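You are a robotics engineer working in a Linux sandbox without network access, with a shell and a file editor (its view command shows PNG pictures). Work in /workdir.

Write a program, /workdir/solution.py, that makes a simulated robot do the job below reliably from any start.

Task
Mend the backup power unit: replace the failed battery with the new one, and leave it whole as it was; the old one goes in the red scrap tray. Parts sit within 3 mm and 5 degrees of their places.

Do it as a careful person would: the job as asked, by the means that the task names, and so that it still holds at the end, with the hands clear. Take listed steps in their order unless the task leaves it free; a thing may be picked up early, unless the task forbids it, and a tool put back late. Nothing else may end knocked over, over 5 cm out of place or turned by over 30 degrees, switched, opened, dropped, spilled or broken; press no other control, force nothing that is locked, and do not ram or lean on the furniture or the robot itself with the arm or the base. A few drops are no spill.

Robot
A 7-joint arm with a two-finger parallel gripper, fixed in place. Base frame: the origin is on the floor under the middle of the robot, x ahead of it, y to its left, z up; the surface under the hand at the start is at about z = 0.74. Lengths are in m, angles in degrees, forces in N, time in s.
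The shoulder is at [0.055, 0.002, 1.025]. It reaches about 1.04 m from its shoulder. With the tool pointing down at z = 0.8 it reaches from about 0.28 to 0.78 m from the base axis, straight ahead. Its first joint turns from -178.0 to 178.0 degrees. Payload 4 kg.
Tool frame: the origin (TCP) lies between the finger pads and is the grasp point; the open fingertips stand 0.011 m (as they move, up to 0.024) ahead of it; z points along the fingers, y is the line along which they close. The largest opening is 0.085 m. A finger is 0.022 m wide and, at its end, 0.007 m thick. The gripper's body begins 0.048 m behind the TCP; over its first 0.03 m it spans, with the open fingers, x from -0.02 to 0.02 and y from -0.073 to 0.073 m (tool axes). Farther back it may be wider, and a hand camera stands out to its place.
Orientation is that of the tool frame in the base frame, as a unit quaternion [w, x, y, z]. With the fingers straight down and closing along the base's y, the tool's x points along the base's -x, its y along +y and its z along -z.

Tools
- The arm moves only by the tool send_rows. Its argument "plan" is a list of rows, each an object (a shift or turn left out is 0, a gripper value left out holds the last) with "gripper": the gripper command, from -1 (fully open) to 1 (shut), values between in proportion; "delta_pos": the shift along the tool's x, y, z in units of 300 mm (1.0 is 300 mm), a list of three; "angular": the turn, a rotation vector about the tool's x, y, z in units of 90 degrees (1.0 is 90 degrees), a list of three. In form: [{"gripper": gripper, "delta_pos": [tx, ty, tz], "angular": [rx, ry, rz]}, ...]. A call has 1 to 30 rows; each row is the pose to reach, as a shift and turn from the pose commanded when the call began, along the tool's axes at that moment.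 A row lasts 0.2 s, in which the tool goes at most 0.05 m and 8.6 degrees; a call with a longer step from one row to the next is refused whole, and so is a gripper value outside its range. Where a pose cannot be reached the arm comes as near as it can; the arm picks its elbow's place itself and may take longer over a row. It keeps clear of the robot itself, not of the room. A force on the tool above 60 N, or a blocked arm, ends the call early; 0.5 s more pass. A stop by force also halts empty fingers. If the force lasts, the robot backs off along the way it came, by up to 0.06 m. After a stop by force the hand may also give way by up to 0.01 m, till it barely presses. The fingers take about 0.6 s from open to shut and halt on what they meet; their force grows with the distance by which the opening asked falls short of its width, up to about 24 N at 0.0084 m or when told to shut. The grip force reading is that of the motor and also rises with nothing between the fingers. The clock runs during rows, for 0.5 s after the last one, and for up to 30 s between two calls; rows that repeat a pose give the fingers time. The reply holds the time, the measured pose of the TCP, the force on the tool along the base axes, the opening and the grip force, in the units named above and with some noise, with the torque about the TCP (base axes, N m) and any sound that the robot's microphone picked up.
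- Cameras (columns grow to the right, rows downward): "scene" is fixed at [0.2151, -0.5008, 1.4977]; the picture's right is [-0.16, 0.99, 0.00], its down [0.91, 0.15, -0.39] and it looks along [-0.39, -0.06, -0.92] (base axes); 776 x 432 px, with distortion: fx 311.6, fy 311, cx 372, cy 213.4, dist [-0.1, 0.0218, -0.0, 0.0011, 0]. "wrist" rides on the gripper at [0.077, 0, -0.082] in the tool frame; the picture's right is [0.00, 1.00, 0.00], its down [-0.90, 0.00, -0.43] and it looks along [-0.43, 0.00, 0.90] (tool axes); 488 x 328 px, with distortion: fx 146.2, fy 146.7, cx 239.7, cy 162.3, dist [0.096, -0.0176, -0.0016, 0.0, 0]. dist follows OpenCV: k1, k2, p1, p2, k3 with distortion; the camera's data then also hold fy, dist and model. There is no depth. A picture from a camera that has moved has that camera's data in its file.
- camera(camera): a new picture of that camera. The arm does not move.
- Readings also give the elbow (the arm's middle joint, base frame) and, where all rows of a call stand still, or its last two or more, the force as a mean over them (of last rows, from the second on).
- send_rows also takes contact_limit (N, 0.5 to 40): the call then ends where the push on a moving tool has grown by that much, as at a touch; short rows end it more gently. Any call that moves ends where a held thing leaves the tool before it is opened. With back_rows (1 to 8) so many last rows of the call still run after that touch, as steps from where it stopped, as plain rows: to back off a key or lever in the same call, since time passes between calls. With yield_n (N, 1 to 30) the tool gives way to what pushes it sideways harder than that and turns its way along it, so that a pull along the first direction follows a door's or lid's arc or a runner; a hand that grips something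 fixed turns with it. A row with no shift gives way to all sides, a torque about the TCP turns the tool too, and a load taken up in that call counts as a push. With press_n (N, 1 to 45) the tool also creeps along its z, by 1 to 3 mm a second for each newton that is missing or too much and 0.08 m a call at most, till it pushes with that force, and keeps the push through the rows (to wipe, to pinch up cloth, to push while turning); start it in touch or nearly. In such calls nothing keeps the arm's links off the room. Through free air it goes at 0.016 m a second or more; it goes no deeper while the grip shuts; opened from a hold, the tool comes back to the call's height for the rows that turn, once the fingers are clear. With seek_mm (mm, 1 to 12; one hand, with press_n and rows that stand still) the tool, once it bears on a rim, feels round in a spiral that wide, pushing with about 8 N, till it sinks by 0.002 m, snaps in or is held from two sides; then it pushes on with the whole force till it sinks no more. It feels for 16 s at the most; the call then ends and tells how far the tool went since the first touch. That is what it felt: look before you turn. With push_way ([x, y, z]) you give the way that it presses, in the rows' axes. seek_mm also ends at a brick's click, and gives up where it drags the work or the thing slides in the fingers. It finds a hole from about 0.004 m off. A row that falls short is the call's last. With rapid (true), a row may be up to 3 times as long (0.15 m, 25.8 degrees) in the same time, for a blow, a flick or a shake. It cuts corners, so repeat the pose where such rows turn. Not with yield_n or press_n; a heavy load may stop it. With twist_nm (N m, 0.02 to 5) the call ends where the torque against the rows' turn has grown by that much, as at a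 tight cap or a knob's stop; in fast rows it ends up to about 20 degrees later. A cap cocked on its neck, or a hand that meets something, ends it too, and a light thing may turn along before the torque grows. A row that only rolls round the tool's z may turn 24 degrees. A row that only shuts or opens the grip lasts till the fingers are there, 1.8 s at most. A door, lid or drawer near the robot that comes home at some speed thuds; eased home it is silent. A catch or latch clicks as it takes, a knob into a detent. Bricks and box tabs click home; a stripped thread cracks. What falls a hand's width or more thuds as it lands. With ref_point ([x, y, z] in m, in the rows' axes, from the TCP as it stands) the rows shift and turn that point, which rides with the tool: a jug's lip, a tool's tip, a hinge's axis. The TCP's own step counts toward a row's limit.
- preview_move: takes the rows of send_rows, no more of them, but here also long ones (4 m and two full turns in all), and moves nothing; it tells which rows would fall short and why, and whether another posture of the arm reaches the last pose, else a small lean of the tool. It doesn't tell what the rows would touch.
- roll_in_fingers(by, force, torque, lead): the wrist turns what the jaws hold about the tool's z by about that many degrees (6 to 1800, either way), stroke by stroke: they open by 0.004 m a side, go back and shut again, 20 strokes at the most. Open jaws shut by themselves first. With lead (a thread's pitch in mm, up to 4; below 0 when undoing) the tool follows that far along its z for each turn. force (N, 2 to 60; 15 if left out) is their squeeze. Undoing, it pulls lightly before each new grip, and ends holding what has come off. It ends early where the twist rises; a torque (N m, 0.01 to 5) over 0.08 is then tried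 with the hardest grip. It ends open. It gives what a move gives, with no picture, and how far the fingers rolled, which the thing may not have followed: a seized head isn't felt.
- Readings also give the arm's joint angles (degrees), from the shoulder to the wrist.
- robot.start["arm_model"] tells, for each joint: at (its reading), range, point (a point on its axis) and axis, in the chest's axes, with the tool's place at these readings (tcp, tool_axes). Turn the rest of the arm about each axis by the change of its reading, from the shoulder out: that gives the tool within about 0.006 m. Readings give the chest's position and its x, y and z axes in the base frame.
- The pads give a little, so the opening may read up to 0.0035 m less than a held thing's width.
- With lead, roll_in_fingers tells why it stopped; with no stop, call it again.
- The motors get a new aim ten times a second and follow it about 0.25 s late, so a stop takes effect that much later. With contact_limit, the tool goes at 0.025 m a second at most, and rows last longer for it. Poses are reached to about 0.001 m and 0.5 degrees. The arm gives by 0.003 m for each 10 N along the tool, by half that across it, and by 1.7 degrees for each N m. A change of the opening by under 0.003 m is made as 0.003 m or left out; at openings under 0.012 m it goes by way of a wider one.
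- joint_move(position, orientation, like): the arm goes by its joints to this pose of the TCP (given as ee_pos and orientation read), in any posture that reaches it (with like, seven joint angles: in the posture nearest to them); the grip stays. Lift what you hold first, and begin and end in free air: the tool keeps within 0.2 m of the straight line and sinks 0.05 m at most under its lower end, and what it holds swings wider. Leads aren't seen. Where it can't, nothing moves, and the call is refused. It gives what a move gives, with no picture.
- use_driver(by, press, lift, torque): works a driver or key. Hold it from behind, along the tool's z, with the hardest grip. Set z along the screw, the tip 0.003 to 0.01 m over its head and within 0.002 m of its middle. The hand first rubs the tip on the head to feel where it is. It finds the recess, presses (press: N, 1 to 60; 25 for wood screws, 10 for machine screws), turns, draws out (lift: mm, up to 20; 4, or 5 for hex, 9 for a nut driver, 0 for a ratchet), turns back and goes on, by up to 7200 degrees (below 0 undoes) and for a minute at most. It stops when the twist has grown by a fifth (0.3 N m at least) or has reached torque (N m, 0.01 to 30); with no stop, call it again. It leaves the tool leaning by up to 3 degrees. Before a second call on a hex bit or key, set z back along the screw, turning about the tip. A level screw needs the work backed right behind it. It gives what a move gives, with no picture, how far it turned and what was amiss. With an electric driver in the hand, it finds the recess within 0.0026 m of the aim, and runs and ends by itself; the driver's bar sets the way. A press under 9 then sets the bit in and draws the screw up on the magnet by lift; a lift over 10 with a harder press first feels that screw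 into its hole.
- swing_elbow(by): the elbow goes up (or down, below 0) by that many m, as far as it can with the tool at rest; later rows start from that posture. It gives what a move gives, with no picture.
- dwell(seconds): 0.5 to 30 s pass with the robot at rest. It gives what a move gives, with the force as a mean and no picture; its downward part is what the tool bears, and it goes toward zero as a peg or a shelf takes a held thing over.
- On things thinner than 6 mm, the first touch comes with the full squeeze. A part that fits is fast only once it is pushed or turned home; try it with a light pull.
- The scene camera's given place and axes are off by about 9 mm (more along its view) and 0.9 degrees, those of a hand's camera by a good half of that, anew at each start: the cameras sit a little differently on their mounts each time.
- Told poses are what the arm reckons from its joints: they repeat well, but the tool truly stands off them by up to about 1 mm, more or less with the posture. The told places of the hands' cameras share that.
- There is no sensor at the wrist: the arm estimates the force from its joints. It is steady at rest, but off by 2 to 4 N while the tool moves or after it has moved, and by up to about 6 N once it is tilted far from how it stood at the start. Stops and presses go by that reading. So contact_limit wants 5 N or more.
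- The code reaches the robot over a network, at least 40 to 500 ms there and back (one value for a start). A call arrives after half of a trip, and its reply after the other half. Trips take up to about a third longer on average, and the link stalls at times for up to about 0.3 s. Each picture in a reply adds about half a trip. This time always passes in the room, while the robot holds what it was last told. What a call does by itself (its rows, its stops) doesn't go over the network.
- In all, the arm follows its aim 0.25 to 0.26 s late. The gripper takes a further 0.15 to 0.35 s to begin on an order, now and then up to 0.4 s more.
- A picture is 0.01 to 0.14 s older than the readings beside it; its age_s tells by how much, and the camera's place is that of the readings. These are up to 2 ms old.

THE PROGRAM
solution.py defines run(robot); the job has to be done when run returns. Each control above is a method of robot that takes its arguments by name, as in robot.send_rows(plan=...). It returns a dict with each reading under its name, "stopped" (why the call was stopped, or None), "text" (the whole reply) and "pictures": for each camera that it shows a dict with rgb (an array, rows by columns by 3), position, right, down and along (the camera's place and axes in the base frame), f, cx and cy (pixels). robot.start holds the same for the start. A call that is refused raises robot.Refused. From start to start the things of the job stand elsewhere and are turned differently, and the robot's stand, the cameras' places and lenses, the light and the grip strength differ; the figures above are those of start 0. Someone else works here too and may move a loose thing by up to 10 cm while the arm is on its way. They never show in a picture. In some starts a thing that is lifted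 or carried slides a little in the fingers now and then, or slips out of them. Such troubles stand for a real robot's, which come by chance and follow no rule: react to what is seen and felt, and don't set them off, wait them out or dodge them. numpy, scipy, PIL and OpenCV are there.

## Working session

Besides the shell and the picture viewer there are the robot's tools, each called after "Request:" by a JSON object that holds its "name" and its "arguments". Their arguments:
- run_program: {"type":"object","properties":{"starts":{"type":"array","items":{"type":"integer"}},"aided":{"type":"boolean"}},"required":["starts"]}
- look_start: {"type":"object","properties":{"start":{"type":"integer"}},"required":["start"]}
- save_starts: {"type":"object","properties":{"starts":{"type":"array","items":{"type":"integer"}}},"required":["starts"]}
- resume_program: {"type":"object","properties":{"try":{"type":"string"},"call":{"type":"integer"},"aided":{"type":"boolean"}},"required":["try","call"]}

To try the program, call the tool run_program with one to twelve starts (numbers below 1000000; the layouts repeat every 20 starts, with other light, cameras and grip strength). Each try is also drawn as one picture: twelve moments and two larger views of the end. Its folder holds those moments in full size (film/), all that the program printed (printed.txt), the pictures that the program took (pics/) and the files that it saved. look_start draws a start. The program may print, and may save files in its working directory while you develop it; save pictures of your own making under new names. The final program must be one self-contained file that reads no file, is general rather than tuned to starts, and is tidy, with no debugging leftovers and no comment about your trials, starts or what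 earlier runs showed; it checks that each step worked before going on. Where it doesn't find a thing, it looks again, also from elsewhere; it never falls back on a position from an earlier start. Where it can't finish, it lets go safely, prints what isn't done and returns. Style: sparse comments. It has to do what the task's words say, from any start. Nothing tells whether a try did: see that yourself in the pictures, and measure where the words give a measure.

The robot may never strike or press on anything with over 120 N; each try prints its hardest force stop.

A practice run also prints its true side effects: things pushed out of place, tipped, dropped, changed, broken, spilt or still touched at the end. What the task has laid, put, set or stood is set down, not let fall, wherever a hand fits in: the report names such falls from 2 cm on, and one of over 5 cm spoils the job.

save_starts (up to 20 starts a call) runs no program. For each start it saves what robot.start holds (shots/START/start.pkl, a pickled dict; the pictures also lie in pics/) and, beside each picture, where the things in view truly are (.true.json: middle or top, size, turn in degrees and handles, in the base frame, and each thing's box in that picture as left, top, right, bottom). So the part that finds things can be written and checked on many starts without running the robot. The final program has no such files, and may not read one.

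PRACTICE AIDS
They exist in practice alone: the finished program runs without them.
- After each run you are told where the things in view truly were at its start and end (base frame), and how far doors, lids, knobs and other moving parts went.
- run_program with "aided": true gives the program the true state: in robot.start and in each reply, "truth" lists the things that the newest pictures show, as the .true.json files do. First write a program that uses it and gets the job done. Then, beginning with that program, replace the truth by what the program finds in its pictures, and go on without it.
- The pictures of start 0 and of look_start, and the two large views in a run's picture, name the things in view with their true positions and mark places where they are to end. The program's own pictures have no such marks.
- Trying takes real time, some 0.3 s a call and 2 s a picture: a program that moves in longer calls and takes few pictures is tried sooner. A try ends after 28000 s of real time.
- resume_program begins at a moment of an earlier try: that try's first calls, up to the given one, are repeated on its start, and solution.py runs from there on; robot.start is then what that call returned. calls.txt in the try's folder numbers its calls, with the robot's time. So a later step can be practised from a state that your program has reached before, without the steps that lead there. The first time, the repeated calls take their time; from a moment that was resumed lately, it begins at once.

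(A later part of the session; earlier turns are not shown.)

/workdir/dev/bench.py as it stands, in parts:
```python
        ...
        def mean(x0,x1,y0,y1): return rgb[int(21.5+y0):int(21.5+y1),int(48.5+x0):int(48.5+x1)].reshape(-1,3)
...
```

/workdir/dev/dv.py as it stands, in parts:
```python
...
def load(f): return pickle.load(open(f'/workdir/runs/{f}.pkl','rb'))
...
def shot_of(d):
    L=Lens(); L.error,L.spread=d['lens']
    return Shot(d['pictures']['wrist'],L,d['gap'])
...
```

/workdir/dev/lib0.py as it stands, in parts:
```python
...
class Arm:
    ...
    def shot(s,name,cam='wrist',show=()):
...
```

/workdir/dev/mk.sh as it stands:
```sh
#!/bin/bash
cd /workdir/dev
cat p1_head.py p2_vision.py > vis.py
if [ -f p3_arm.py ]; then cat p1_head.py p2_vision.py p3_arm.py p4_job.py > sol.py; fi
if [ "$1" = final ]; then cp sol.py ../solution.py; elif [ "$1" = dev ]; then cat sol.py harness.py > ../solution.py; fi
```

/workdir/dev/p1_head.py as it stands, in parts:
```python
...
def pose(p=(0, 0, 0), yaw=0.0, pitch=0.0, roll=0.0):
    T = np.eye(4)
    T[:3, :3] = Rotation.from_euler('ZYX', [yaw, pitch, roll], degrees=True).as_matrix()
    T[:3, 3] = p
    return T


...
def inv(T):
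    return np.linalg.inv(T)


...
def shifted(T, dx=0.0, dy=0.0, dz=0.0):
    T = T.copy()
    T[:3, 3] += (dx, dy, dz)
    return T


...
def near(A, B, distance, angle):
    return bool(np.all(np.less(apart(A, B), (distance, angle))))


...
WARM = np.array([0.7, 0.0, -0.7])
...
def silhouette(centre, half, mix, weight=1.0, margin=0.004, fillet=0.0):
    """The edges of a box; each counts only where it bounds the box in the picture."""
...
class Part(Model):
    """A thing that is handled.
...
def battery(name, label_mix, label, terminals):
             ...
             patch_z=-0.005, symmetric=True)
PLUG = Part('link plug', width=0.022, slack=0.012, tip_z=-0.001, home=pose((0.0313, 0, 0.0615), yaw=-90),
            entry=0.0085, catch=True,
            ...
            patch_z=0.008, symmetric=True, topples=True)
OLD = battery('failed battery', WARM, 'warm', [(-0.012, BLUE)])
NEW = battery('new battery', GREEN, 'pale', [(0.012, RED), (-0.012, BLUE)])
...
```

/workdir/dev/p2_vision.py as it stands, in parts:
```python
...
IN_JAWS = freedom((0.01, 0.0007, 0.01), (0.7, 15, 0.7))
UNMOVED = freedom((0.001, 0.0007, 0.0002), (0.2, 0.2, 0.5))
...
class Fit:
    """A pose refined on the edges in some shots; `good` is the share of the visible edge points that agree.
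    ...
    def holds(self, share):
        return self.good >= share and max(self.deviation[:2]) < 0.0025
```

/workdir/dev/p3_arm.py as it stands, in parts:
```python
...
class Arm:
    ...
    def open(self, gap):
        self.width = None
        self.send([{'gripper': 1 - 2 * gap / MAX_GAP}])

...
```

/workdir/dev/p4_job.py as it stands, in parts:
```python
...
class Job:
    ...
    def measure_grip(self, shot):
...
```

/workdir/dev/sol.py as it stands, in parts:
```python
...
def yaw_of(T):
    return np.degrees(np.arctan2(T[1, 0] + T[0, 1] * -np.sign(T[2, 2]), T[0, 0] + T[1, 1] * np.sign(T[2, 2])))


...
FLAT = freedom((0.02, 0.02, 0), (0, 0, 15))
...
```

```bash
cd /workdir/dev; cat p4_job.py
```

```text
# ---------------------------------------------------------------- the job

TOUCH = 12

# A way to take a part: the hand's pose in the part's frame, the width gripped, the opening, and where it goes next.
Grasp = collections.namedtuple('Grasp', 'hand width gap places')


class Job:
    def __init__(self, robot):
        self.robot, self.arm, self.lens = robot, Arm(robot), Lens()
        self.at = {}
        self.seated = set()
        self.held, self.grasp, self.grip = None, None, None
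        self.free_mat, self.back = None, None

    # ------------------------------------------------------------ looking

    def look(self):
        """A wrist picture; the place of a held part in the fingers is measured in it, and the part masked."""
        shot = Shot(self.robot.camera(camera='wrist')['pictures']['wrist'], self.lens, self.arm.gap)
        self.arm.tool = shot.tool
        if self.held:
            self.measure_grip(shot)
            for box in self.held.boxes:
                shot.hide(apply(shot.tool @ self.grip, corners(*box)))
        return shot

    def measure_grip(self, shot):
        T = shot.tool @ self.grip
        fit = max((Fit([shot], self.held, shifted(T, dz=dz), IN_JAWS, axes=shot.tool) for dz in (0, -0.005, -0.01, 0.005)),
                  key=lambda fit: fit.hits)
        if near(fit.pose, T, 0.0012, 1.5):
            fit = Fit([shot], self.held, T, UNMOVED, radii=(3, 2, 1.5), axes=shot.tool)
        if fit.holds(0.6):
            self.grip = inv(shot.tool) @ fit.pose

    def masked(self, shot, model):
        """The shot without the tops of the other known things, which hide what lies on the mat behind them."""
        shot = copy.copy(shot)
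        shot.free = shot.free.copy()
        for other, T in self.at.items():
            if other not in (model, TRAY, self.held) and other not in self.seated:
                shot.hide(apply(T, other.face))
        return shot

    def hidden(self, shot, model, T):
        return any(other.crossed(apply(inv(U), shot.camera[:3, 3]), apply(inv(U), [apply(T, (0, 0, model.patch_z))]), 1)[0]
                   for other, U in self.at.items() if other not in (model, self.held))

    def in_unit(self, T):
        x, y, _ = apply(inv(self.at[UNIT]), T[:3, 3])
        return abs(x - 0.0386) < 0.11 and abs(y) < 0.06

    def in_tray(self, T, margin=0.0):
        return TRAY in self.at and np.all(abs(apply(inv(self.at[TRAY]), T[:3, 3])[:2]) < np.array((0.069, 0.049)) - margin)

    def note(self, model, T):
        """Keep where a thing is; what sits in the unit moves with it."""
        if model is UNIT:
            for part in self.seated:
                self.at[part] = T @ inv(self.at[UNIT]) @ self.at[part]
        elif model.symmetric and model in self.at and T[:3, 0] @ self.at[model][:3, 0] < 0:
            T = T @ pose(yaw=180)
        self.at[model] = T

    def looks_of(self, model):
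        return UNIT_CLOSED if model is UNIT and (COVER in self.seated or UNIT not in self.at) else model

    def measure(self, shot, model, T):
        """The best fit of a thing about T; a loose part may also have toppled, or lean on something."""
        best = Fit([shot], self.looks_of(model), T, FLAT)
        if isinstance(model, Part) and model not in self.seated:
            for roll in (90, -90, 180) if model.topples else ():
                fit = Fit([shot], model, model.resting(T @ pose(roll=roll), model.lowest(T)), FLAT)
                if fit.good > best.good + 0.04:
                    best = fit
            if 0.2 < best.good < 0.8:
                fit = Fit([shot], model, best.pose, FREE)
                if (fit.good > max(best.good + 0.15, 0.8) and model.lowest(fit.pose) > MAT_Z - 0.008
                        and not near(fit.pose, best.pose, 0.002, 5)):
                    best = fit
        return best

    def track(self, shot, model, share=0.6):
        """Refine a thing's pose, if the shot shows it about where it was."""
        T = self.at[model]
        fit = self.measure(shot if self.in_unit(T) else self.masked(shot, model), model, T)
        if fit.holds(share):
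            self.note(model, fit.pose)
        return fit.holds(share)

    def spot(self, shot, model, place, half):
        """Search a shot for a thing within a window round a place; for a part also in and on the unit."""
        loose = isinstance(model, Part)
        windows = [(shot if model is UNIT else self.masked(shot, model), at_height(place, MAT_Z - model.bottom), half)]
        if loose:
            home = self.at[UNIT] @ model.home
            windows += [(shot, home, (0.04, 0.04)), (shot, model.resting(home, MAT_Z + RIM), (0.15, 0.15))]
        best, found = 1.35, None
        for view, frame, size in windows:
            for score, T in search(view, self.looks_of(model), frame, size):
                if score + 1 < best or loose and ((view is shot) != self.in_unit(T) or self.hidden(shot, model, T)):
                    continue
                fit = self.measure(view, model, shifted(T, dz=0.004) if loose and self.in_tray(T) else T)
                if fit.holds(0.5) and score + fit.good > best:
                    best, found = score + fit.good, fit.pose
        if found is not None:
            self.note(model, found)
        return found is not None

    def sight(self, shot, model):
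        return self.track(shot, model) or self.spot(shot, model, level(self.at[model]), (0.14, 0.14))

    def look_over(self, point, height=0.24, turn=0):
        """Look at the mat from above a point, the camera on the far side."""
        T = pose((point[0], point[1], MAT_Z + height))
        self.travel(self.arm.within_reach(tool_down(T[:3, 3], self.arm.azimuth(T) + turn)), None if self.held else MAX_GAP)
        return self.look()

    def locate(self, model):
        """Find a thing, from one viewpoint after another."""
        views = [(self.at[model][:3, 3], 0.2, 0)] if model in self.at else []
        views += [(apply(self.at[UNIT], (x, y, 0)), 0.24, turn)
                  for y, turn in ((0.05, 0), (0.13, 70), (-0.03, -70)) for x in (0.03, -0.2, 0.26)]
        for view in views:
            if self.spot(self.look_over(*view), model, self.at[UNIT], (0.55, 0.35)):
                return
        raise GiveUp(f'the {model.name} is nowhere to be seen')

    def mat_middle(self, shots):
        """The middle of the largest green area within reach, or None."""
        frame, green = pose((*self.arm.shoulder[:2], MAT_Z)), False
        for shot in shots:
            rgb, valid, points = shot.from_above(frame, (1.0, 1.0), 0.01)
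            green = green | (valid & (colour_map(rgb, 'green') > 0.5))
        green &= abs(np.linalg.norm(points - frame[:3, 3], axis=-1) - 0.6) < 0.35
        count, labels, stats, _ = cv2.connectedComponentsWithStats(cv2.dilate(green.astype(np.uint8), np.ones((5, 5))))
        if count > 1 and stats[1:, 4].max() > 100:
            return points[labels == 1 + np.argmax(stats[1:, 4])].mean(0)

    def find_unit(self):
        pictures = self.robot.start['pictures']
        shots = [Shot(pictures['scene']), Shot(pictures['wrist'], self.lens)]
        self.arm.square_up()
        here = self.arm.azimuth(self.arm.tool)
        sweep = [apply(pose(self.arm.shoulder, here + turn), (0.5, 0, 0)) for turn in (0, -45, -90, 45, 90)]
        for place in [None, None] + [p for spot in sweep for p in (spot, None)]:
            height = 0.24 if place is None else 0.33
            place = self.mat_middle(shots) if place is None else place
            if place is not None:
                shots.append(self.look_over(place, height))
                if self.spot(shots[-1], UNIT, pose(place), (0.45, 0.45)):
                    return
        raise GiveUp('the power unit is nowhere to be seen')

    def calibrate(self):
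        """Look at the unit from three sides and fit it together with the camera's mount; gives the widest view."""
        for _ in range(4):
            middle = apply(self.at[UNIT], (0.035, 0, 0))
            shots = [self.look_over(middle, 0.17, -100), self.look_over(apply(self.at[UNIT], (0.02, 0.04, 0))),
                     self.look_over(middle, 0.15, 100)]
            start = self.at[UNIT]
            fit = Fit(shots, UNIT_CLOSED, start, FLAT, radii=(14, 10, 6, 4, 2.5, 1.5), calibrate=True)
            if fit.holds(0.75):
                self.note(UNIT, fit.pose)
                return shots[1]
            self.lens.error = np.zeros(6)
            if not self.spot(shots[-1], UNIT, start, (0.14, 0.14)):
                self.locate(UNIT)
        raise GiveUp('the pictures of the power unit do not agree')

    def map_mat(self, shot):
        """Note how far each point of the mat is from anything that is not bare mat, and where its far edge lies."""
        frame, half, step = self.at[UNIT], np.array((0.45, 0.25)), 0.005
        if apply(inv(frame), self.arm.shoulder)[1] < 0:
            frame = frame @ pose(yaw=180)
        rgb, valid, _ = shot.from_above(frame, half, step)
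        green = valid & (colour_map(rgb, 'green') > 0.3)
        behind = valid & ~self.masked(shot, None).from_above(frame, half, step)[1]
        room = cv2.distanceTransform(np.pad(green | behind, 1).astype(np.uint8), cv2.DIST_L2, 3)[1:-1, 1:-1] * step
        self.free_mat = lambda points: map_coordinates(room, ((apply(inv(frame), points)[:, :2] + half) / step).T[::-1], order=1).min()
        self.back = frame @ pose((0, np.argmax(green.mean(1) > 0.25) * step - half[1], 0))

    def survey(self):
        self.find_unit()
        self.at.update({part: self.at[UNIT] @ part.home for part in (COVER, PLUG, OLD)})
        self.seated = {COVER, PLUG, OLD}
        shot = self.calibrate()
        self.map_mat(shot)
        for model in (TRAY, NEW):
            if not self.spot(shot, model, self.at[UNIT], (0.45, 0.25)):
                self.locate(model)

    # ------------------------------------------------------------ planning

    def clearance(self, points, but):
        """How far some points keep from the things, the mat, and whatever leans back behind the mat."""
        return min([model.distance(T, points) for model, T in self.at.items() if model is not but]
                   + [points[:, 2].min() - MAT_Z, (apply(inv(self.back), points) @ (0, 1, 0.3)).min()])

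    def upright_grasps(self, part, places):
        leans, shifts, raises = (((0, 6, -6), (0, 0.012, -0.012), (0,)) if part.catch else
                                 ((0, 7, -7, 14, -14, 20, -20), (0, 0.01, -0.01, 0.02, -0.02), (0, 0.003, 0.007)))
        for flip, lean, dx, dz, slack in itertools.product((0, 180), leans, shifts, raises, (part.slack, 0.006)):
            tip = (dx, 0, part.tip_z + dz + 0.011 * np.sin(np.radians(abs(lean))))
            hand = tool_down(tip, flip, lean) @ pose((0, 0, -tip_ahead(part.width)))
            yield (flip / 360 + 0.06 * abs(lean) + 80 * abs(dx) + 200 * dz + (slack < part.slack),
                   Grasp(hand, part.width, part.width + slack, places))

    def toppled_grasps(self, part):
        """By the ends, to set it down a quarter turn nearer to upright; failing that by the sides, to a roomier place."""
        roll, (middle, half) = 90 * round(roll_of(self.at[part]) / 90), part.boxes[0]
        body = pose(middle) @ pose(roll=-roll)
        for turn in [-roll, 0] if abs(roll) == 90 else [90, -90, 0]:
            width = 2 * half[0 if turn else 2 if abs(roll) == 90 else 1]
            attitudes = [pose(yaw=yaw, roll=roll + turn) for yaw in range(0, 360, 90 if turn else 180)]
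            places = functools.partial(self.parking, attitudes=attitudes, space=0.12)
            for flip, lean, depth in itertools.product((0, 180), (35, 55, 25, 65) if turn else (0,), (0.005, 0.002, -0.002)):
                hand = (body @ pose(roll=-lean * np.sign(turn)) @ tool_down((0, 0, 0), flip + (90 if turn else 0))
                        @ pose((0, 0, depth - tip_ahead(width))))
                yield (0.05 * abs(lean - 45) + 3 * (not turn) - 200 * (depth - 0.005),
                       Grasp(hand, width, min(width + part.slack, MAX_GAP), places))

    def plan_grasp(self, part, places):
        """The grasp that best suits both the pick and the place that follows."""
        grasps = self.upright_grasps(part, places) if tilt_of(self.at[part]) < 45 else self.toppled_grasps(part)
        goals, least, best = {}, np.inf, None
        for cost, grasp in sorted(grasps, key=lambda option: option[0]):
            if cost < least:
                cost += self.awkward(part, self.at[part], inv(grasp.hand), grasp.gap)
            if cost < least:
                if grasp.places not in goals:
                    goals[grasp.places] = grasp.places(part)
                cost += self.best_goal(part, goals[grasp.places], inv(grasp.hand), grasp.gap)[0]
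            if cost < least:
                least, best = cost, grasp
        return best

    def awkward(self, part, T, grip, gap):
        """How awkward it is to have a part in hand at T: out of reach, near a joint's limit, or close to something."""
        tool = T @ inv(grip)
        room = self.clearance(apply(tool, hand_points(round(gap, 3))), part)
        return (1000 * max(self.arm.overreach(tool), self.arm.overreach(self.above(tool, part, grip)), 0)
                + 0.3 * max(abs(self.arm.roll(tool)) - 150, 0) + 2000 * max(0.003 - room, 0) + 30 * max(0.012 - room, 0))

    def best_goal(self, part, goals, grip, gap):
        least, best = np.inf, None
        for cost, T in goals:
            if cost - goals[0][0] < least:
                cost += self.awkward(part, T, grip, gap) - goals[0][0]
                if cost < least:
                    least, best = cost, T
        return least, best

    def parking(self, part, attitudes=(np.eye(4),), space=0.03):
        """Free places on the mat near the unit with their costs, cheapest first; attitudes count from the part's home."""
        poses = [part.resting(self.at[UNIT] @ part.home @ attitude, MAT_Z) for attitude in attitudes]
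        rim, places = np.vstack([apply(T, part.face) for T in poses]), []
        for xy in itertools.product(np.arange(-0.3, 0.36, 0.02), np.arange(-0.155, 0.17, 0.01)):
            shift = self.at[UNIT][:3, :2] @ xy
            edge_room = self.free_mat(rim + shift)
            if edge_room > 0.004:
                room = min(model.distance(U, rim + shift) - (0 if model in (UNIT, TRAY) else 0.025)
                           for model, U in self.at.items() if model is not part and model not in self.seated)
                if room > 0.005:
                    places.append((5 * np.hypot(*xy) + 2 * max(1 - room / space, 0) + 40 * max(0.02 - edge_room, 0), *shift))
        if not places:
            raise GiveUp(f'there is no free place for the {part.name}')
        return [(cost, shifted(T, *shift)) for cost, *shift in sorted(places)[:30] for T in poses]

    def tray_places(self, part):
        tray = self.at[TRAY]
        flip = 180 * (tray[:3, 0] @ self.at[part][:3, 0] < 0)
        return sorted(((70 * np.hypot(x, y), tray @ pose((x, y, 0.004 - part.bottom), flip))
                       for x in (0, -0.01, 0.01) for y in (0, -0.016, 0.016)), key=lambda place: place[0])

    def home_place(self, part):
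        return [(0, self.at[UNIT] @ part.home)]

    # ------------------------------------------------------------ moving

    def above(self, tool, part=None, grip=None):
        """The tool's pose, raised until the fingers and a part in them pass over all things."""
        top = max([apply(T, model.points)[:, 2].max() for model, T in self.at.items() if model is not part] + [MAT_Z + RIM])
        low = part.lowest(tool @ grip) if part else tool[2, 3] - 0.025
        return shifted(tool, dz=max(top + 0.022 - low, 0))

    def rise(self):
        goal = self.above(self.arm.aim, self.held, self.grip)
        if goal[2, 3] > self.arm.aim[2, 3] + 0.006:
            self.arm.go(goal, 0.02 if self.held else 0.04)

    def travel(self, tool, gap=None):
        """Go over all things to the place above a pose."""
        self.rise()
        self.arm.go(self.above(tool, self.held, self.grip), 0.03 if self.held else 0.045, gap)

    def lower(self, tool, limit=TOUCH):
        """Line up over a pose and go down to it; tells whether nothing was met on the way."""
        self.arm.settle(at_height(tool, self.arm.aim[2, 3]))
        return self.arm.move(tool, 0.005, contact_limit=limit)

    def release(self):
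        part, self.held = self.held, None
        self.at[part] = self.arm.tool @ self.grip
        self.arm.open(self.grasp.gap)
        self.rise()

    def approach(self, part, places):
        """Bring the open hand over a part; gives the grasp."""
        for _ in range(5):
            planned, grasp = self.at[part], self.plan_grasp(part, places)
            self.travel(planned @ grasp.hand, grasp.gap)
            shot, landmark = self.look(), UNIT if part in self.seated else part
            if not self.sight(shot, landmark):
                self.locate(landmark)
            elif near(planned, self.at[part], 0.006, 4):
                return grasp
        raise Trouble(f'the {part.name} does not stay in sight')

    def pick(self, part, places):
        grasp = self.approach(part, places)
        planned = self.at[part]
        clear = self.lower(planned @ grasp.hand)
        seen = self.track(self.look(), UNIT if part.catch and part in self.seated else part, 0.5)
        if not (clear and seen and near(planned, self.at[part], 0.004, 6)):
            raise Trouble(f'the {part.name} is not where the hand came down')
        self.arm.settle(self.at[part] @ grasp.hand)
        if not self.arm.close_on(grasp.width):
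            self.arm.open(grasp.gap)
            raise Trouble(f'the fingers missed the {part.name}')
        self.held, self.grasp, self.grip = part, grasp, inv(self.arm.tool) @ self.at[part]
        self.seated.discard(part)
        self.arm.go(shifted(self.arm.aim, dz=part.entry + 0.012), 0.006)

    def lay(self, part, places):
        """Set the held part down on the mat or in the tray."""
        in_tray = places == self.tray_places
        for _ in range(4):
            planned = self.best_goal(part, places(part), self.grip, self.grasp.gap)[1]
            self.travel(planned @ inv(self.grip))
            shot = self.look()
            if in_tray and not self.sight(shot, TRAY):
                self.locate(TRAY)
                continue
            goal = self.best_goal(part, places(part), self.grip, self.grasp.gap)[1] if in_tray else planned
            if near(planned, goal, 0.025, 15):
                break
        else:
            raise Trouble(f'the place for the {part.name} does not stay in sight')
        if not self.lower(shifted(goal @ inv(self.grip), dz=-0.003), 9):
            self.look()
        if (self.arm.tool @ self.grip)[2, 3] > goal[2, 3] + 0.005:
            if not in_tray:
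                self.map_mat(self.look_over(self.at[UNIT][:3, 3]))
            raise Trouble(f'something is in the way of the {part.name}')
        self.release()
        self.at[part] = part.resting(level(self.at[part]) @ inv(level(goal)) @ goal, part.lowest(goal))
        shot = self.look()
        for model in (TRAY, part) if in_tray else (part,):
            if not self.sight(shot, model):
                self.locate(model)
                shot = self.look()
        if self.in_unit(self.at[part]) or in_tray and not self.in_tray(self.at[part], 0.015):
            raise Trouble(f'the {part.name} is not where it was set down')

    def seat(self, part):
        """The tool's pose with the held part at home."""
        return self.at[UNIT] @ part.home @ inv(self.grip)

    def line_up(self, part):
        """Bring the held part just over its seat."""
        for _ in range(4):
            planned = self.seat(part)
            self.travel(planned)
            if not self.sight(self.look(), UNIT):
                self.locate(UNIT)
            elif near(at_height(planned, 0), at_height(self.seat(part), 0), 0.01, 5):
                break
        else:
            raise Trouble('the power unit does not stay in sight')
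        for _ in range(3):
            planned = shifted(self.seat(part), dz=part.entry + 0.004)
            self.lower(planned)
            if not self.track(self.look(), UNIT, 0.45):
                raise Trouble('the power unit has moved')
            goal = shifted(self.seat(part), dz=part.entry + 0.004)
            if near(planned, goal, 0.002, 1.5) and near(self.arm.tool, goal, 0.003, 2):
                self.arm.settle(goal)
                return
        raise Trouble(f'the {part.name} does not get to its seat')

    def press_home(self, part, feel):
        snapped = False
        if feel:
            snapped = self.arm.feel_in(24 if part.catch else 10)
        elif part.catch:
            snapped = self.arm.push(self.seat(part)[2, 3] - 0.013)
        else:
            self.arm.move(at_height(self.arm.aim, self.seat(part)[2, 3] - 0.004), 0.004, contact_limit=TOUCH)
        if not snapped:
            self.look()
        standing = self.arm.tool[2, 3] - self.seat(part)[2, 3]
        if part.catch and not snapped and standing < part.entry / 2:
            snapped = self.arm.push(self.seat(part)[2, 3] - 0.02)
        return snapped if part.catch else standing < 0.004

    def insert(self, part, places):
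        for attempt in range(4):
            self.line_up(part)
            if self.press_home(part, feel=attempt % 2 == 1):
                break
            self.arm.go(shifted(self.arm.aim, dz=part.entry + 0.01), 0.006)
        else:
            raise Trouble(f'the {part.name} does not go in')
        self.release()
        self.seated.add(part)
        shot = self.look()
        self.sight(shot, UNIT)
        self.at[part] = home = self.at[UNIT] @ part.home
        if self.sight(shot, part) and not near(self.at[part], home, 0.005, 5):
            self.seated.discard(part)
            raise Trouble(f'the {part.name} is not at home')

    def transfer(self, part, put, places):
        """Pick a part and put it in one of the places, starting over where a step fails."""
        for _ in range(12):
            try:
                if not self.held:
                    self.pick(part, places)
                if self.grasp.places == places:
                    return put(part, places)
                print(f'The {part.name} has toppled and is being set upright.')
                self.lay(part, self.grasp.places)
            except Lost:
                print(f'The {part.name} left the fingers.')
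                self.held, self.at[part] = None, level(self.arm.tool @ self.grip)
                self.locate(part)
            except Trouble as trouble:
                print(f'Trying again: {trouble}.')
        raise GiveUp(f'the {part.name} could not be put in its place')

    def let_go(self):
        """Set down what is held, and lift the hand clear."""
        try:
            if self.held:
                self.lay(self.held, self.parking)
        except (Trouble, GiveUp):
            if self.held and self.arm.width:
                self.arm.move(shifted(self.arm.tool, dz=-0.25), 0.005, contact_limit=9)
                self.release()
        self.held = None
        self.arm.move(self.arm.within_reach(at_height(self.arm.tool, max(self.arm.tool[2, 3], MAT_Z + 0.22))))


def run(robot):
    job = Job(robot)
    steps = [('find the unit, the tray and the new battery', job.survey),
             ('take the cover off', lambda: job.transfer(COVER, job.lay, job.parking)),
             ('pull the link plug', lambda: job.transfer(PLUG, job.lay, job.parking)),
             ('put the failed battery in the tray', lambda: job.transfer(OLD, job.lay, job.tray_places)),
             ('put the new battery in', lambda: job.transfer(NEW, job.insert, job.home_place)),
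             ('put the link plug back', lambda: job.transfer(PLUG, job.insert, job.home_place)),
             ('put the cover back', lambda: job.transfer(COVER, job.insert, job.home_place))]
    for i, (_, step) in enumerate(steps):
        try:
            step()
        except (Trouble, GiveUp, robot.Refused) as reason:
            print(f'Stopped: {reason}. Not done: ' + '; '.join(name for name, _ in steps[i:]) + '.')
            break
    else:
        print('The battery is replaced and the unit is whole again.')
    job.let_go()
```

```bash
cd /workdir/dev; cat harness.py scenA.py stats.sh dv.py; ls /workdir /workdir/runs 2>/dev/null | head -60
```

```text
# ======== development harness ========
import pickle, time, traceback
np.set_printoptions(precision=2, suppress=True, linewidth=220)
_run = run
_S = {'n': 0, 'truth': {}, 'job': None}
_NAMES = {'battery cover': COVER, 'battery link plug': PLUG, 'failed battery': OLD, 'new battery': NEW, 'backup power unit': UNIT, 'red scrap tray': TRAY}


def _truth(reply):
    for t in reply.get('truth') or []:
        if t['name'] in _NAMES and 'centre' in t:
            m = _NAMES[t['name']]; c = np.array(t['centre']); y = t['yaw']
            if m is UNIT: T = at_height(pose(c, y + 180) @ pose((-0.0386, 0, 0)), MAT_Z)
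            elif m is TRAY: T = at_height(pose(c, y + 180), MAT_Z)
            else: T = pose(c, y + (180 if m in (OLD, NEW) else 90 if m is PLUG else 0))
            _S['truth'][m] = (T, t['tilt'], _S['n'])


def _rel(T):
    job = _S['job']
    if UNIT not in job.at: return '%s y%.0f' % (np.round(T[:3, 3] * 1000), yaw_of(T))
    D = inv(job.at[UNIT]) @ T
    return '(%.1f %.1f %.1f y%.1f t%.1f)' % (*(D[:3, 3] * 1000), yaw_of(D), tilt_of(D) if tilt_of(D) < 100 else tilt_of(D) - 180)


def _err(m, T):
    if m not in _S['truth'] or _S['truth'][m][2] != _S['n']: return ''
    G, tilt, _ = _S['truth'][m]
    dy = wrap(yaw_of(T) - yaw_of(G))
    if m.symmetric: dy = (dy + 90) % 180 - 90
    d = (T[:3, 3] - G[:3, 3]) * 1000
    return 'err(%.1f %.1f %.1f y%.1f T%d)%s' % (*d, dy, tilt, ' !!!' if max(abs(d)) > 2.5 or abs(dy) > 2 else '')


class _Robot:
    def __init__(s, r): s.r = r; s.start = r.start; s.Refused = r.Refused; s.calls = 0
    def __getattr__(s, name):
        def call(**k):
            reply = getattr(s.r, name)(**k); s.calls += 1
            job = _S['job']
            if name == 'camera':
                _S['n'] += 1; _truth(reply)
                pickle.dump(dict(pictures=reply['pictures'], truth=reply.get('truth'), gap=job.arm.gap, lens=(job.lens.error, job.lens.spread),
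                                 at={m.name: T for m, T in job.at.items()}, seated=[m.name for m in job.seated],
                                 held=job.held and job.held.name, grip=job.grip), open('s%03d.pkl' % _S['n'], 'wb'))
                D = Shot(reply['pictures']['wrist']).tool
                print('  #%d shot %d' % (s.calls, _S['n']), (D[:3, 3] - job.arm.tool[:3, 3]) * 1000, Rotation.from_matrix(D[:3, :3] @ job.arm.tool[:3, :3].T).as_rotvec(degrees=True))
            else:
                T = pose(reply['ee_pos'] + job.arm.offset); T[:3, :3] = Rotation.from_quat(np.roll(reply['orientation'], -1)).as_matrix()
                print('  #%d t%.0f n%d' % (s.calls, reply['clock'], len(k.get('plan', []))), ' '.join('%s=%s' % (a[:4], b) for a, b in k.items() if a not in ('plan', 'position', 'orientation', 'like')), _rel(T),
                      'F', reply['contact_force'], 'gap', reply['finger_gap'], reply['grasp_force'], 'j7 %.0f' % reply['joint angles'][6] if T[2, 2] < -0.95 else np.round(reply['joint angles']).astype(int), reply.get('heard') or '', (reply['stopped'] or '')[:70])
            return reply
        return call


def _wrap(cls, name, show):
    f = getattr(cls, name)
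    def g(self, *a, **k):
        t = time.process_time(); r = f(self, *a, **k); show(self, a, r, time.process_time() - t); return r
    setattr(cls, name, g)


def _before(cls, name):
    f = getattr(cls, name)
    def g(self, *a, **k):
        print('==', name, getattr(a[0], 'name', '') if a else ''); return f(self, *a, **k)
    setattr(cls, name, g)


_fit = Fit.__init__
def _fit2(self, *a, **k):
    _fit(self, *a, **k); _S['fit'] = self
Fit.__init__ = _fit2
_wrap(Job, 'measure', lambda j, a, r, t: _S.update(fit=r))
_fs = lambda: 'good %.2f/%d dev %.2f' % (_S['fit'].good, _S['fit'].hits, max(_S['fit'].deviation[:2]) * 1000)
_wrap(Job, 'track', lambda j, a, r, t: print('     track', a[1].name, r, _fs(), _rel(j.at[a[1]]) if a[1] is not UNIT else '[%.1f %.1f y%.2f]' % (*(j.at[UNIT][:2, 3] * 1000), yaw_of(j.at[UNIT])), _err(a[1], j.at[a[1]])))
_wrap(Job, 'spot', lambda j, a, r, t: print('     spot', a[1].name, r, '%.1fs' % t, (_rel(j.at[a[1]]), _err(a[1], j.at[a[1]])) if r else ''))
_wrap(Job, 'measure_grip', lambda j, a, r, t: print('     grip', _fs(), j.grip[:3, 3] * 1000, Rotation.from_matrix(j.grip[:3, :3]).as_euler('ZYX', degrees=True), _rel(a[0].tool @ j.grip), _err(j.held, a[0].tool @ j.grip)))
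_wrap(Job, 'calibrate', lambda j, a, r, t: print('     calib', _fs(), j.lens.error * 1000, '%.2f' % j.lens.spread, _S['fit'].deviation[6:] * 1000, _err(UNIT, j.at[UNIT])))
_wrap(Job, 'plan_grasp', lambda j, a, r, t: print('     grasp', r.hand[:3, 3] * 1000, Rotation.from_matrix(r.hand[:3, :3]).as_euler('ZYX', degrees=True), r.width, r.gap, '%.1fs' % t))
for _n in ('survey', 'pick', 'lay', 'insert', 'locate', 'press_home', 'let_go'): _before(Job, _n)
_init = Job.__init__
def _init2(self, robot):
    _S['job'] = self; _init(self, robot)
Job.__init__ = _init2


def run(robot):
    import builtins, io
    out = open('log.txt', 'w')
    def log(*a, **k):
        builtins.print(*a, file=out); out.flush()
        if a and isinstance(a[0], str) and a[0][:1] not in ' =': builtins.print(*a)
    globals()['print'] = log
    try:
        _run(_Robot(robot))
    except Exception:
        print(traceback.format_exc())


# ======== scenario: lay the plug on its side / back on purpose, then put it back ========
def _run(robot):
    rng = np.random.default_rng()
    job = Job(robot)
    job.survey()
    job.transfer(COVER, job.lay, job.parking)
    for rnd in range(2):
        job.pick(PLUG, job.parking)
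        goal = job.best_goal(PLUG, job.parking(PLUG, space=0.1), job.grip, 0.034)[1]
        T = shifted(goal, dz=0.012) @ pose(yaw=rng.uniform(-60, 60), roll=rng.choice([-35, 35]))
        job.travel(T @ inv(job.grip)); job.lower(T @ inv(job.grip)); job.arm.open(0.07); job.held = None
        job.at[PLUG] = level(goal); job.locate(PLUG)
        print('TOPPLED', round(roll_of(job.at[PLUG])))
        if rnd == 1 and tilt_of(job.at[PLUG]) > 45:
            true_roll_of = roll_of
            def flipped(part):
                roll, (middle, half) = 90 * round(roll_of(job.at[part]) / 90), part.boxes[0]
                body = pose(middle) @ pose(roll=-roll); turn = roll
                places = functools.partial(job.parking, attitudes=[pose(yaw=y, roll=180) for y in range(0, 360, 90)], space=0.12)
                for flip, lean, depth in itertools.product((0, 180), (35, 55, 25, 65), (0.002, -0.002)):
                    yield 0, Grasp(body @ pose(roll=-lean * np.sign(turn)) @ tool_down((0, 0, 0), flip + 90) @ pose((0, 0, depth - tip_ahead(0.074))), 0.074, MAX_GAP, places)
            job.toppled_grasps = flipped
            g = job.plan_grasp(PLUG, None)
            if job.awkward(PLUG, job.at[PLUG], inv(g.hand), g.gap) < 8:
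                try:
                    job.pick(PLUG, None); job.lay(PLUG, job.grasp.places)
                except Trouble as e: print('flip failed', e)
            del job.toppled_grasps
            job.at[PLUG] = PLUG.resting(level(job.at[PLUG]), MAT_Z); job.locate(PLUG)
            print('FLIPPED', round(roll_of(job.at[PLUG])))
        job.transfer(PLUG, job.insert, job.home_place)
        print('BACK IN')
    job.let_go()
#!/bin/bash
# brief per-run digest
for d in "$@"; do echo "--- $d  $(grep -o ' t[0-9]* n' $d/log.txt | tail -1)"; grep -v '^ \|^==' $d/log.txt | uniq -c | cut -c1-200; grep -B0 'left the tool' $d/log.txt | cut -c1-120; done
from vis import *
import pickle,time,json,glob
np.set_printoptions(precision=2,suppress=True,linewidth=200)
def load(f): return pickle.load(open(f'/workdir/runs/{f}.pkl','rb'))
NAMES={'battery cover':COVER,'battery link plug':PLUG,'failed battery':OLD,'new battery':NEW,'backup power unit':UNIT,'red scrap tray':TRAY}
def true_poses(truth):
    out={}
    for t in truth:
        if t['name'] in NAMES and 'centre' in t:
            m=NAMES[t['name']]; c=np.array(t['centre']); y=t['yaw']
            if m is UNIT: out['unit']=at_height(pose(c,y+180)@pose((-0.0386,0,0)),MAT_Z)
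            elif m is TRAY: out['tray']=at_height(pose(c,y+180),MAT_Z)
            else: out[m.name]=pose(c,y+(180 if m in (OLD,NEW) else 0))
    return out
def err(T,G,sym=False):
    dy=wrap(yaw_of(T)-yaw_of(G))
    if sym: dy=(dy+90)%180-90
    return np.r_[(T[:3,3]-G[:3,3])*1000,dy,tilt_of(T)]
def draw(s,edges,T,sc=2,radius=1.5):
    im=cv2.resize(np.clip(s.rgb*1.15,0,255).astype(np.uint8),None,fx=sc,fy=sc,interpolation=cv2.INTER_CUBIC)
    m=cv2.resize(s.free,None,fx=sc,fy=sc,interpolation=0); cs,_=cv2.findContours(m,cv2.RETR_LIST,cv2.CHAIN_APPROX_NONE); cv2.drawContours(im,cs,-1,(255,0,255),1)
    for ed,T in zip(edges,T):
        e=Edges(s,ed,T,radius); r=e.misses(T)
        for p,q,k in zip(e.pixels,s.project(apply(T,e.points)),r):
            cv2.circle(im,tuple(np.round((q+.5)*sc-.5).astype(int)),1,(0,255,0) if abs(k)<0.9 else (255,0,0),-1)
    return im
def sheet(ims,cols,f='/tmp/a.png'):
    ims=list(ims)
    while len(ims)%cols: ims.append(ims[0]*0)
    cv2.imwrite(f,np.vstack([np.hstack(ims[i:i+cols]) for i in range(0,len(ims),cols)])[...,::-1])
def shot_of(d):
    L=Lens(); L.error,L.spread=d['lens']
    return Shot(d['pictures']['wrist'],L,d['gap'])
def crop(d,name,w=50,h=50,sc=4,raw=False):
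    s=shot_of(d); t=[t for t in d['truth'] if name in t['name'] and 'centre' in t]
    if not t: return None
    c=s.project(np.array(t[0]['centre'])).astype(int)
    im=d['pictures']['wrist']['rgb'] if raw else np.clip(s.rgb,0,255).astype(np.uint8)
    c=np.clip(c,0,(487,327))
    im=np.pad(im,((h,h),(w,w),(0,0)))[c[1]:c[1]+2*h,c[0]:c[0]+2*w]
    return cv2.resize(im,None,fx=sc,fy=sc,interpolation=cv2.INTER_CUBIC)
def zoom(s,m,T,w=50,h=60,sc=5,radius=1.5):
    im=cv2.resize(np.clip(s.rgb*1.15,0,255).astype(np.uint8),None,fx=sc,fy=sc,interpolation=cv2.INTER_CUBIC)
    k=cv2.resize(s.free,None,fx=sc,fy=sc,interpolation=0); cs,_=cv2.findContours(k,cv2.RETR_LIST,cv2.CHAIN_APPROX_NONE); cv2.drawContours(im,cs,-1,(255,0,255),1)
    e=Edges(s,m,T,radius); r=e.misses(T)
    for p,q,k in zip(e.pixels,s.project(apply(T,e.points)),r):
        cv2.circle(im,tuple(np.round((q+.5)*sc-.5).astype(int)),2,(0,255,0) if abs(k)<0.9 else (255,0,0),-1)
    c=(np.clip(s.project(T[:3,3]),0,(487,327))*sc).astype(int)
    return np.pad(im,((h*sc,h*sc),(w*sc,w*sc),(0,0)))[c[1]:c[1]+2*h*sc,c[0]:c[0]+2*w*sc]
/workdir:
dev
pics
runs
shots
show.py
show2.py
solution.py
start0

/workdir/runs:
002_start1
003_start1
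004_start1
005_start1
006_start6
007_start6
008_start3
009_start1
010_start1
011_start0
011_start12
011_start14
011_start2
011_start4
011_start8
012_start10
012_start11
012_start13
012_start15
012_start16
012_start17
012_start18
012_start19
012_start23
012_start5
012_start7
012_start9
013_start12
013_start2
013_start5
013_start9
014_start16
014_start2
```

```bash
cd /workdir/dev; cp p1_head.py p1_head.v2; cp p4_job.py p4_job.v2
python - <<'E'
import re
s=open('p1_head.py').read()
old=s[s.index("PLUG = Part('link plug'"):s.index("OLD = battery(")]
new='''PLUG_BOXES = [((0, 0, 0.00425), (0.0368, 0.011, 0.00725))] + [((s * 0.0313, 0, -0.00725), (0.004, 0.006, 0.00425)) for s in (-1, 1)]
PLUG = Part('link plug', width=0.022, slack=0.012, tip_z=-0.001, home=pose((0.0313, 0, 0.0615), yaw=-90),
            entry=0.0085, catch=True, boxes=PLUG_BOXES,
            edges=[silhouette(*PLUG_BOXES[0], WARM, margin=0.003, fillet=0.0016)]
            + [silhouette(*leg, WARM, margin=0.002, fillet=0.0005) for leg in PLUG_BOXES[1:]],
            patches=[('not warm', 0.7, 0, 0, 0.048, 0.022), ('warm', 1, 0, 0, 0.037, 0.011)],
            patch_z=0.008, symmetric=True, topples=True)
'''
s=s.replace(old,new)
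open('p1_head.py','w').write(s)
s=open('p4_job.py').read()
s=s.replace("if fit.good > best.good + 0.04:","if fit.good > best.good + 0.12:")
old=s[s.index("    def measure_grip"):s.index("    def masked")]
new='''    def measure_grip(self, shot):
        T = shot.tool @ self.grip
        best = Fit([shot], self.held, T, UNMOVED, radii=(3, 2, 1.5), axes=shot.tool)
        slid = max((Fit([shot], self.held, shifted(T, dz=dz), IN_JAWS, axes=shot.tool) for dz in (0, -0.005, -0.01, 0.005)),
                   key=lambda fit: fit.hits)
        if slid.holds(0.6) and slid.good > best.good + 0.1 and not near(slid.pose, T, 0.0012, 1.5):
            best = slid
        if best.holds(0.5):
            self.grip = inv(shot.tool) @ best.pose

'''
s=s.replace(old,new)
open('p4_job.py','w').write(s)
E
./mk.sh; cat t12.py; cat t14.py; grep -h "grip good" ../runs/01[23]*/log.txt | awk '{print $3}' | cut -d/ -f1 | sort -n | awk '{a[NR]=$1} END{print NR, a[1],a[2],a[3],a[5],a[10],a[20],a[int(NR/2)]}'
```

```text
from dv import *
R={}
for f in sorted(glob.glob('/workdir/runs/01[12]_*/s*.pkl')):
    d=pickle.load(open(f,'rb'))
    t=[t for t in d['truth'] or [] if 'plug' in t['name']]
    if not t or d['held'] or 'cover' in d['seated'] or 'link plug' not in d['at']: continue
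    s=shot_of(d); T=d['at']['link plug']
    if t[0]['tilt']>45: T=pose(t[0]['centre'],yaw_of(load('011_start2/s035')['at']['link plug']))
    else: T=pose(t[0]['centre'],t[0]['yaw']+90)
    r=np.linalg.norm(s.tool[:2,3]-T[:2,3])
    if s.sees(s.project(apply(T,PLUG.face))).mean()<0.8 or r>0.15 or (T[2,3]>0.78 and r>0.02): continue
    key=('lying' if t[0]['tilt']>45 else 'unit' if T[2,3]>0.78 else 'mat')+(' off' if r>0.02 else ' low' if s.tool[2,3]-T[2,3]<0.035 else ' high')
    z=PLUG.lowest(T)
    fits=[Fit([s],PLUG,PLUG.resting(T@pose((0.002,0.001,0),roll=roll),z),FLAT) for roll in (0,90,-90,180)]
    R.setdefault(key,[]).append([f.good for f in fits]+[f.hits for f in fits]+[fits[0].good-max(f.good for f in fits[1:])])
for k in sorted(R):
    a=np.array(R[k]); print('%-10s'%k,len(a),'mean',a.mean(0),'\n     min',a.min(0),'\n     max',a.max(0))
from dv import *
from scipy.optimize import least_squares
def mk(p):
    hx,hy,zb,lx,lhx,lhy,lz,fil=p
    body=((0,0,(0.0115+zb)/2),(hx,hy,(0.0115-zb)/2)); legs=[((s*lx,0,(zb+lz)/2),(lhx,lhy,(zb-lz)/2)) for s in (-1,1)]
    return Model('p',[body]+legs,[silhouette(*body,WARM,margin=0.003,fillet=fil)]+[silhouette(*l,WARM,margin=0.002,fillet=0.0005) for l in legs],PLUG.patches,0.008)
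data=[]
for f in sorted(glob.glob('/workdir/runs/01[124]_*/s*.pkl')):
    d=pickle.load(open(f,'rb'))
    t=[t for t in d['truth'] or [] if 'plug' in t['name']]
    if not t or d['held'] or 'cover' in d['seated'] or 'link plug' not in d['at'] or t[0]['centre'][2]>0.76: continue
    s=shot_of(d); T=pose(t[0]['centre'],yaw_of(d['at']['link plug']))
    if np.linalg.norm(s.tool[:2,3]-T[:2,3])>0.02: continue
    fits=[Fit([s],PLUG,PLUG.resting(T@pose(roll=r),MAT_Z),FLAT) for r in ((90,-90) if t[0]['tilt']>45 else (0,))]
    fit=max(fits,key=lambda f:f.hits)
    if fit.good>0.55: data.append([s,fit.pose,t[0]['tilt']>45,s.tool[2,3]<0.8])
print(len(data),sum(d[2] for d in data))
p=np.array([0.037,0.011,-0.0035,0.0315,0.004,0.005,-0.0115,0.0012])
def score(p,refit=False):
    m=mk(p); tot=0; g={}
    for d in data:
        if refit:
            fit=Fit([d[0]],m,d[1],FLAT,radii=(3,2,1.5)); d[1]=fit.pose; g.setdefault((d[2],bool(d[3])),[]).append(fit.good)
        e=Edges(d[0],m,d[1],2); r=e.misses(d[1])
        tot+=(e.worth@np.exp(-0.5*(r/0.6)**2))/e.count*(2 if d[2] else 1)
    if refit: print({k:round(float(np.mean(v)),2) for k,v in g.items()})
    return tot/len(data)
for it in range(4):
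    b=score(p,True); print(it,round(b,3),p*1000)
    for i in range(len(p)):
        for st in (0.0004,-0.0004,0.0002,-0.0002):
            q=p.copy(); q[i]+=st; c=score(q)
            if c>b: b,p=c,q
print(score(p,True),p*1000)
163 0.54 0.59 0.66 0.73 0.81 0.86 1.00
```

```bash
cd /workdir/dev; python t12.py; cat > t15.py <<'E'
# replay all held-part shots through the present measure_grip, and plug track bias
from dv import *
import sol
R={}
for f in sorted(glob.glob('/workdir/runs/01[23]_*/s*.pkl')):
    d=pickle.load(open(f,'rb'))
    t=[t for t in d['truth'] or [] if 'plug' in t['name']]
    if not t or t[0]['tilt']>5: continue
    if 'cover' in d['seated'] or 'link plug' not in d['at']: continue
    s=shot_of(d); G=pose(t[0]['centre'],t[0]['yaw']+90)
    r=np.linalg.norm(s.tool[:2,3]-G[:2,3])
    if r>0.02: continue
    if d['held']=='link plug':
        fit=Fit([s],PLUG,s.tool@d['grip'],UNMOVED,radii=(3,2,1.5),axes=s.tool); key='held'
    elif d['held']: continue
    else:
        fit=Fit([s],PLUG,G,FLAT); key=('unit' if G[2,3]>0.78 else 'mat')+(' low' if s.tool[2,3]-G[2,3]<0.035 else ' high')
    e=s.tool[:3,:3].T@(fit.pose[:3,3]-G[:3,3])*1000
    R.setdefault(key,[]).append(np.r_[e,(yaw_of(fit.pose)-yaw_of(G)+90)%180-90,fit.good])
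for k in sorted(R):
    a=np.array(R[k]); print('%-10s'%k,len(a),'mean',a.mean(0),'sd',a.std(0),'min good',a[:,4].min())
E
python t15.py
```

```text
lying high 8 mean [ 0.67  0.46  0.92  0.53 20.78 16.71 38.64 17.78 -0.25] 
     min [ 0.63  0.43  0.92  0.52 19.4  15.5  38.6  17.4  -0.29] 
     max [ 0.69  0.48  0.93  0.55 21.4  17.4  38.9  18.4  -0.23]
lying low  7 mean [ 0.69  0.44  0.99  0.45 21.41 15.89 40.51 16.91 -0.3 ] 
     min [ 0.66  0.41  0.99  0.38 20.6  14.9  40.3  14.4  -0.33] 
     max [ 0.69  0.45  0.99  0.49 21.6  16.2  40.6  18.4  -0.29]
lying off  1 mean [ 0.68  0.38  0.86  0.77 16.4  12.6  25.9  22.9  -0.18] 
     min [ 0.68  0.38  0.86  0.77 16.4  12.6  25.9  22.9  -0.18] 
     max [ 0.68  0.38  0.86  0.77 16.4  12.6  25.9  22.9  -0.18]
mat high   36 mean [ 0.95  0.65  0.62  0.79 29.14 25.38 25.38 26.49  0.14] 
     min [ 0.77  0.54  0.54  0.52 23.6  22.5  22.5  17.4   0.06] 
     max [ 1.    0.7   0.7   0.88 30.8  26.7  25.8  29.6   0.3 ]
mat low    16 mean [ 0.95  0.65  0.62  0.43 29.24 24.95 24.99 16.14  0.28] 
     min [ 0.89  0.58  0.59  0.37 27.8  23.7  24.3  13.8   0.2 ] 
     max [ 0.98  0.72  0.72  0.46 30.2  25.8  25.8  17.3   0.35]
mat off    20 mean [ 0.85  0.46  0.54  0.6  20.84 15.49 16.76 18.66  0.2 ] 
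     min [ 0.57  0.3   0.35  0.32 15.   10.2  12.4  11.5  -0.03] 
     max [ 1.    0.58  0.68  0.91 26.5  20.1  22.   28.1   0.54]
unit high  53 mean [ 0.91  0.6   0.58  0.65 28.32 23.44 24.09 23.03  0.23] 
     min [ 0.71  0.41  0.51  0.48 22.4  17.3  19.2  17.1   0.08] 
     max [ 0.95  0.7   0.7   0.83 29.9  25.5  25.8  28.4   0.34]
unit low   27 mean [ 0.92  0.63  0.6   0.43 28.31 24.01 24.46 16.17  0.27] 
     min [ 0.81  0.55  0.57  0.32 25.1  20.8  23.7  12.2   0.22] 
     max [ 0.96  0.71  0.71  0.48 29.6  25.5  25.8  18.1   0.34]
held       48 mean [-0.39  0.46 -0.11 -0.08  0.87] sd [0.85 0.51 0.85 0.41 0.08] min good 0.5733333333333334
mat high   30 mean [-0.94  0.19 -0.   -0.08  0.94] sd [0.9  0.7  0.01 0.5  0.05] min good 0.7662337662337664
mat low    14 mean [-1.06  0.35  0.   -0.1   0.94] sd [0.89 0.4  0.   0.33 0.02] min good 0.8938906752411576
unit high  28 mean [-0.42  0.39  0.   -0.03  0.9 ] sd [1.02 0.59 0.01 0.51 0.05] min good 0.7133757961783439
unit low   14 mean [-0.83  0.47  0.   -0.23  0.92] sd [0.75 0.5  0.   0.32 0.03] min good 0.8149350649350651
```

```bash
cd /workdir/dev; cat p1_head.v2 p2_vision.py > vis.py; python t15.py; ./mk.sh; cat sol.py harness.py scenA.py > ../solution.py
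```

```text
held       48 mean [-0.2   0.46 -0.08 -0.08  0.85] sd [0.85 0.53 0.86 0.42 0.11] min good 0.3533333333333333
mat high   30 mean [-0.56  0.19 -0.   -0.08  0.92] sd [0.91 0.7  0.01 0.48 0.05] min good 0.7272727272727275
mat low    14 mean [-0.68  0.36  0.   -0.11  0.97] sd [0.89 0.4  0.   0.31 0.02] min good 0.932475884244373
unit high  28 mean [-0.2   0.39  0.   -0.03  0.91] sd [1.33 0.59 0.02 0.5  0.06] min good 0.6560509554140127
unit low   14 mean [-0.41  0.47  0.   -0.21  0.93] sd [0.74 0.5  0.   0.31 0.02] min good 0.8938906752411575
```

Request:
{"name": "run_program", "arguments": {"starts": [2,3], "aided": true}}

```text
start 2: the program ran to its end; ended at 243 s after 135 calls; force stops 0; side effects: none; picture: runs/015_start2/film.png
truly, at the start (base frame, m): new battery middle [0.243, -0.381, 0.772], turned 25.0 degrees; battery cover middle [0.448, -0.308, 0.83], turned -135.0 degrees; red scrap tray top [0.627, -0.129, 0.75], turned 45.0 degrees; red scrap tray middle [0.627, -0.129, 0.758], turned -135.0 degrees
truly, at the end (base frame, m): new battery middle [0.243, -0.381, 0.772], turned 25.0 degrees; battery link plug middle [0.47, -0.286, 0.807], turned -135.0 degrees; battery cover middle [0.353, -0.213, 0.76], turned -135.0 degrees; failed battery middle [0.448, -0.309, 0.778], turned -135.0 degrees; red scrap tray top [0.627, -0.129, 0.75], turned 45.0 degrees; backup power unit middle [0.476, -0.281, 0.784], turned -135.0 degrees; green job board middle [0.435, -0.265, 0.743], turned -135.0 degrees; backup power leaflet middle [0.692, -0.414, 0.873], turned -139.0 degrees; red scrap tray middle [0.627, -0.129, 0.758], turned -135.0 degrees
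TOPPLED 0
The link plug has toppled and is being set upright.
The link plug has toppled and is being set upright.
Trying again: something is in the way of the link plug.
The link plug has toppled and is being set upright.
BACK IN
TOPPLED 0
BACK IN

start 3: the program ran to its end; ended at 112 s after 63 calls; force stops 0; side effects: ups link is still touched; picture: runs/015_start3/film.png
truly, at the start (base frame, m): new battery middle [0.291, -0.332, 0.772], turned -75.0 degrees; battery cover middle [0.413, -0.273, 0.83], turned -135.0 degrees; red scrap tray top [0.592, -0.094, 0.75], turned 45.0 degrees; backup power unit middle [0.44, -0.246, 0.784], turned -135.0 degrees; green job board middle [0.399, -0.23, 0.743], turned -135.0 degrees; red scrap tray middle [0.592, -0.094, 0.758], turned -135.0 degrees; backup power leaflet middle [0.721, -0.409, 0.873], turned -124.0 degrees
truly, at the end (base frame, m): new battery middle [0.291, -0.332, 0.772], turned -75.0 degrees; battery link plug middle [0.134, -0.368, 0.855], turned 89.0 degrees; battery cover middle [0.346, -0.149, 0.76], turned -135.0 degrees; failed battery middle [0.412, -0.274, 0.778], turned -135.0 degrees; red scrap tray top [0.592, -0.094, 0.75], turned 45.0 degrees; green job board middle [0.399, -0.23, 0.743], turned -135.0 degrees; backup power unit middle [0.44, -0.246, 0.784], turned -135.0 degrees
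TOPPLED 0
The link plug has toppled and is being set upright.
The link plug has toppled and is being set upright.
Traceback (most recent call last):
  File "solution.py", line 1233, in run
    _run(_Robot(robot))
    ~~~~^^^^^^^^^^^^^^^
  File "solution.py", line 1268, in _run
    job.transfer(PLUG, job.insert, job.home_place)
    ~~~~~~~~~~~~^^^^^^^^^^^^^^^^^^^^^^^^^^^^^^^^^^
  File "solution.py", line 1096, in transfer
    self.lay(part, self.grasp.places)
    ~~~~~~~~^^^^^^^^^^^^^^^^^^^^^^^^^
  File "solution.py", line 1203, in g
    print('==', name, getattr(a[0], 'name', '') if a else ''); return f(self, *a, **k)
                                                                      ~^^^^^^^^^^^^^^^
  File "solution.py", line 1003, in lay
    self.travel(planned @ inv(self.grip))
    ~~~~~~~~~~~^^^^^^^^^^^^^^^^^^^^^^^^^^
  File "solution.py", line 958, in travel
    self.arm.go(self.above(tool, self.held, self.grip), 0.03 if self.held else 0.045, gap)
    ~~~~~~~~~~~^^^^^^^^^^^^^^^^^^^^^^^^^^^^^^^^^^^^^^^^^^^^^^^^^^^^^^^^^^^^^^^^^^^^^^^^^^^
  File "solution.py", line 610, in go
    self.move(goal, step, gap)
    ~~~~~~~~~^^^^^^^^^^^^^^^^^
  File "solution.py", line 603, in move
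    if not self.send(plan + plan[-1:], T, **options):
           ~~~~~~~~~^^^^^^^^^^^^^^^^^^^^^^^^^^^^^^^^
  File "solution.py", line 536, in send
    self.note(self.robot.send_rows(plan=plan, **options))
              ~~~~~~~~~~~~~~~~~~~~^^^^^^^^^^^^^^^^^^^^^^
  File "solution.py", line 1176, in call
    reply = getattr(s.r, name)(**k); s.calls += 1
Refused: row 1 steps farther than a row can; nothing moved
```

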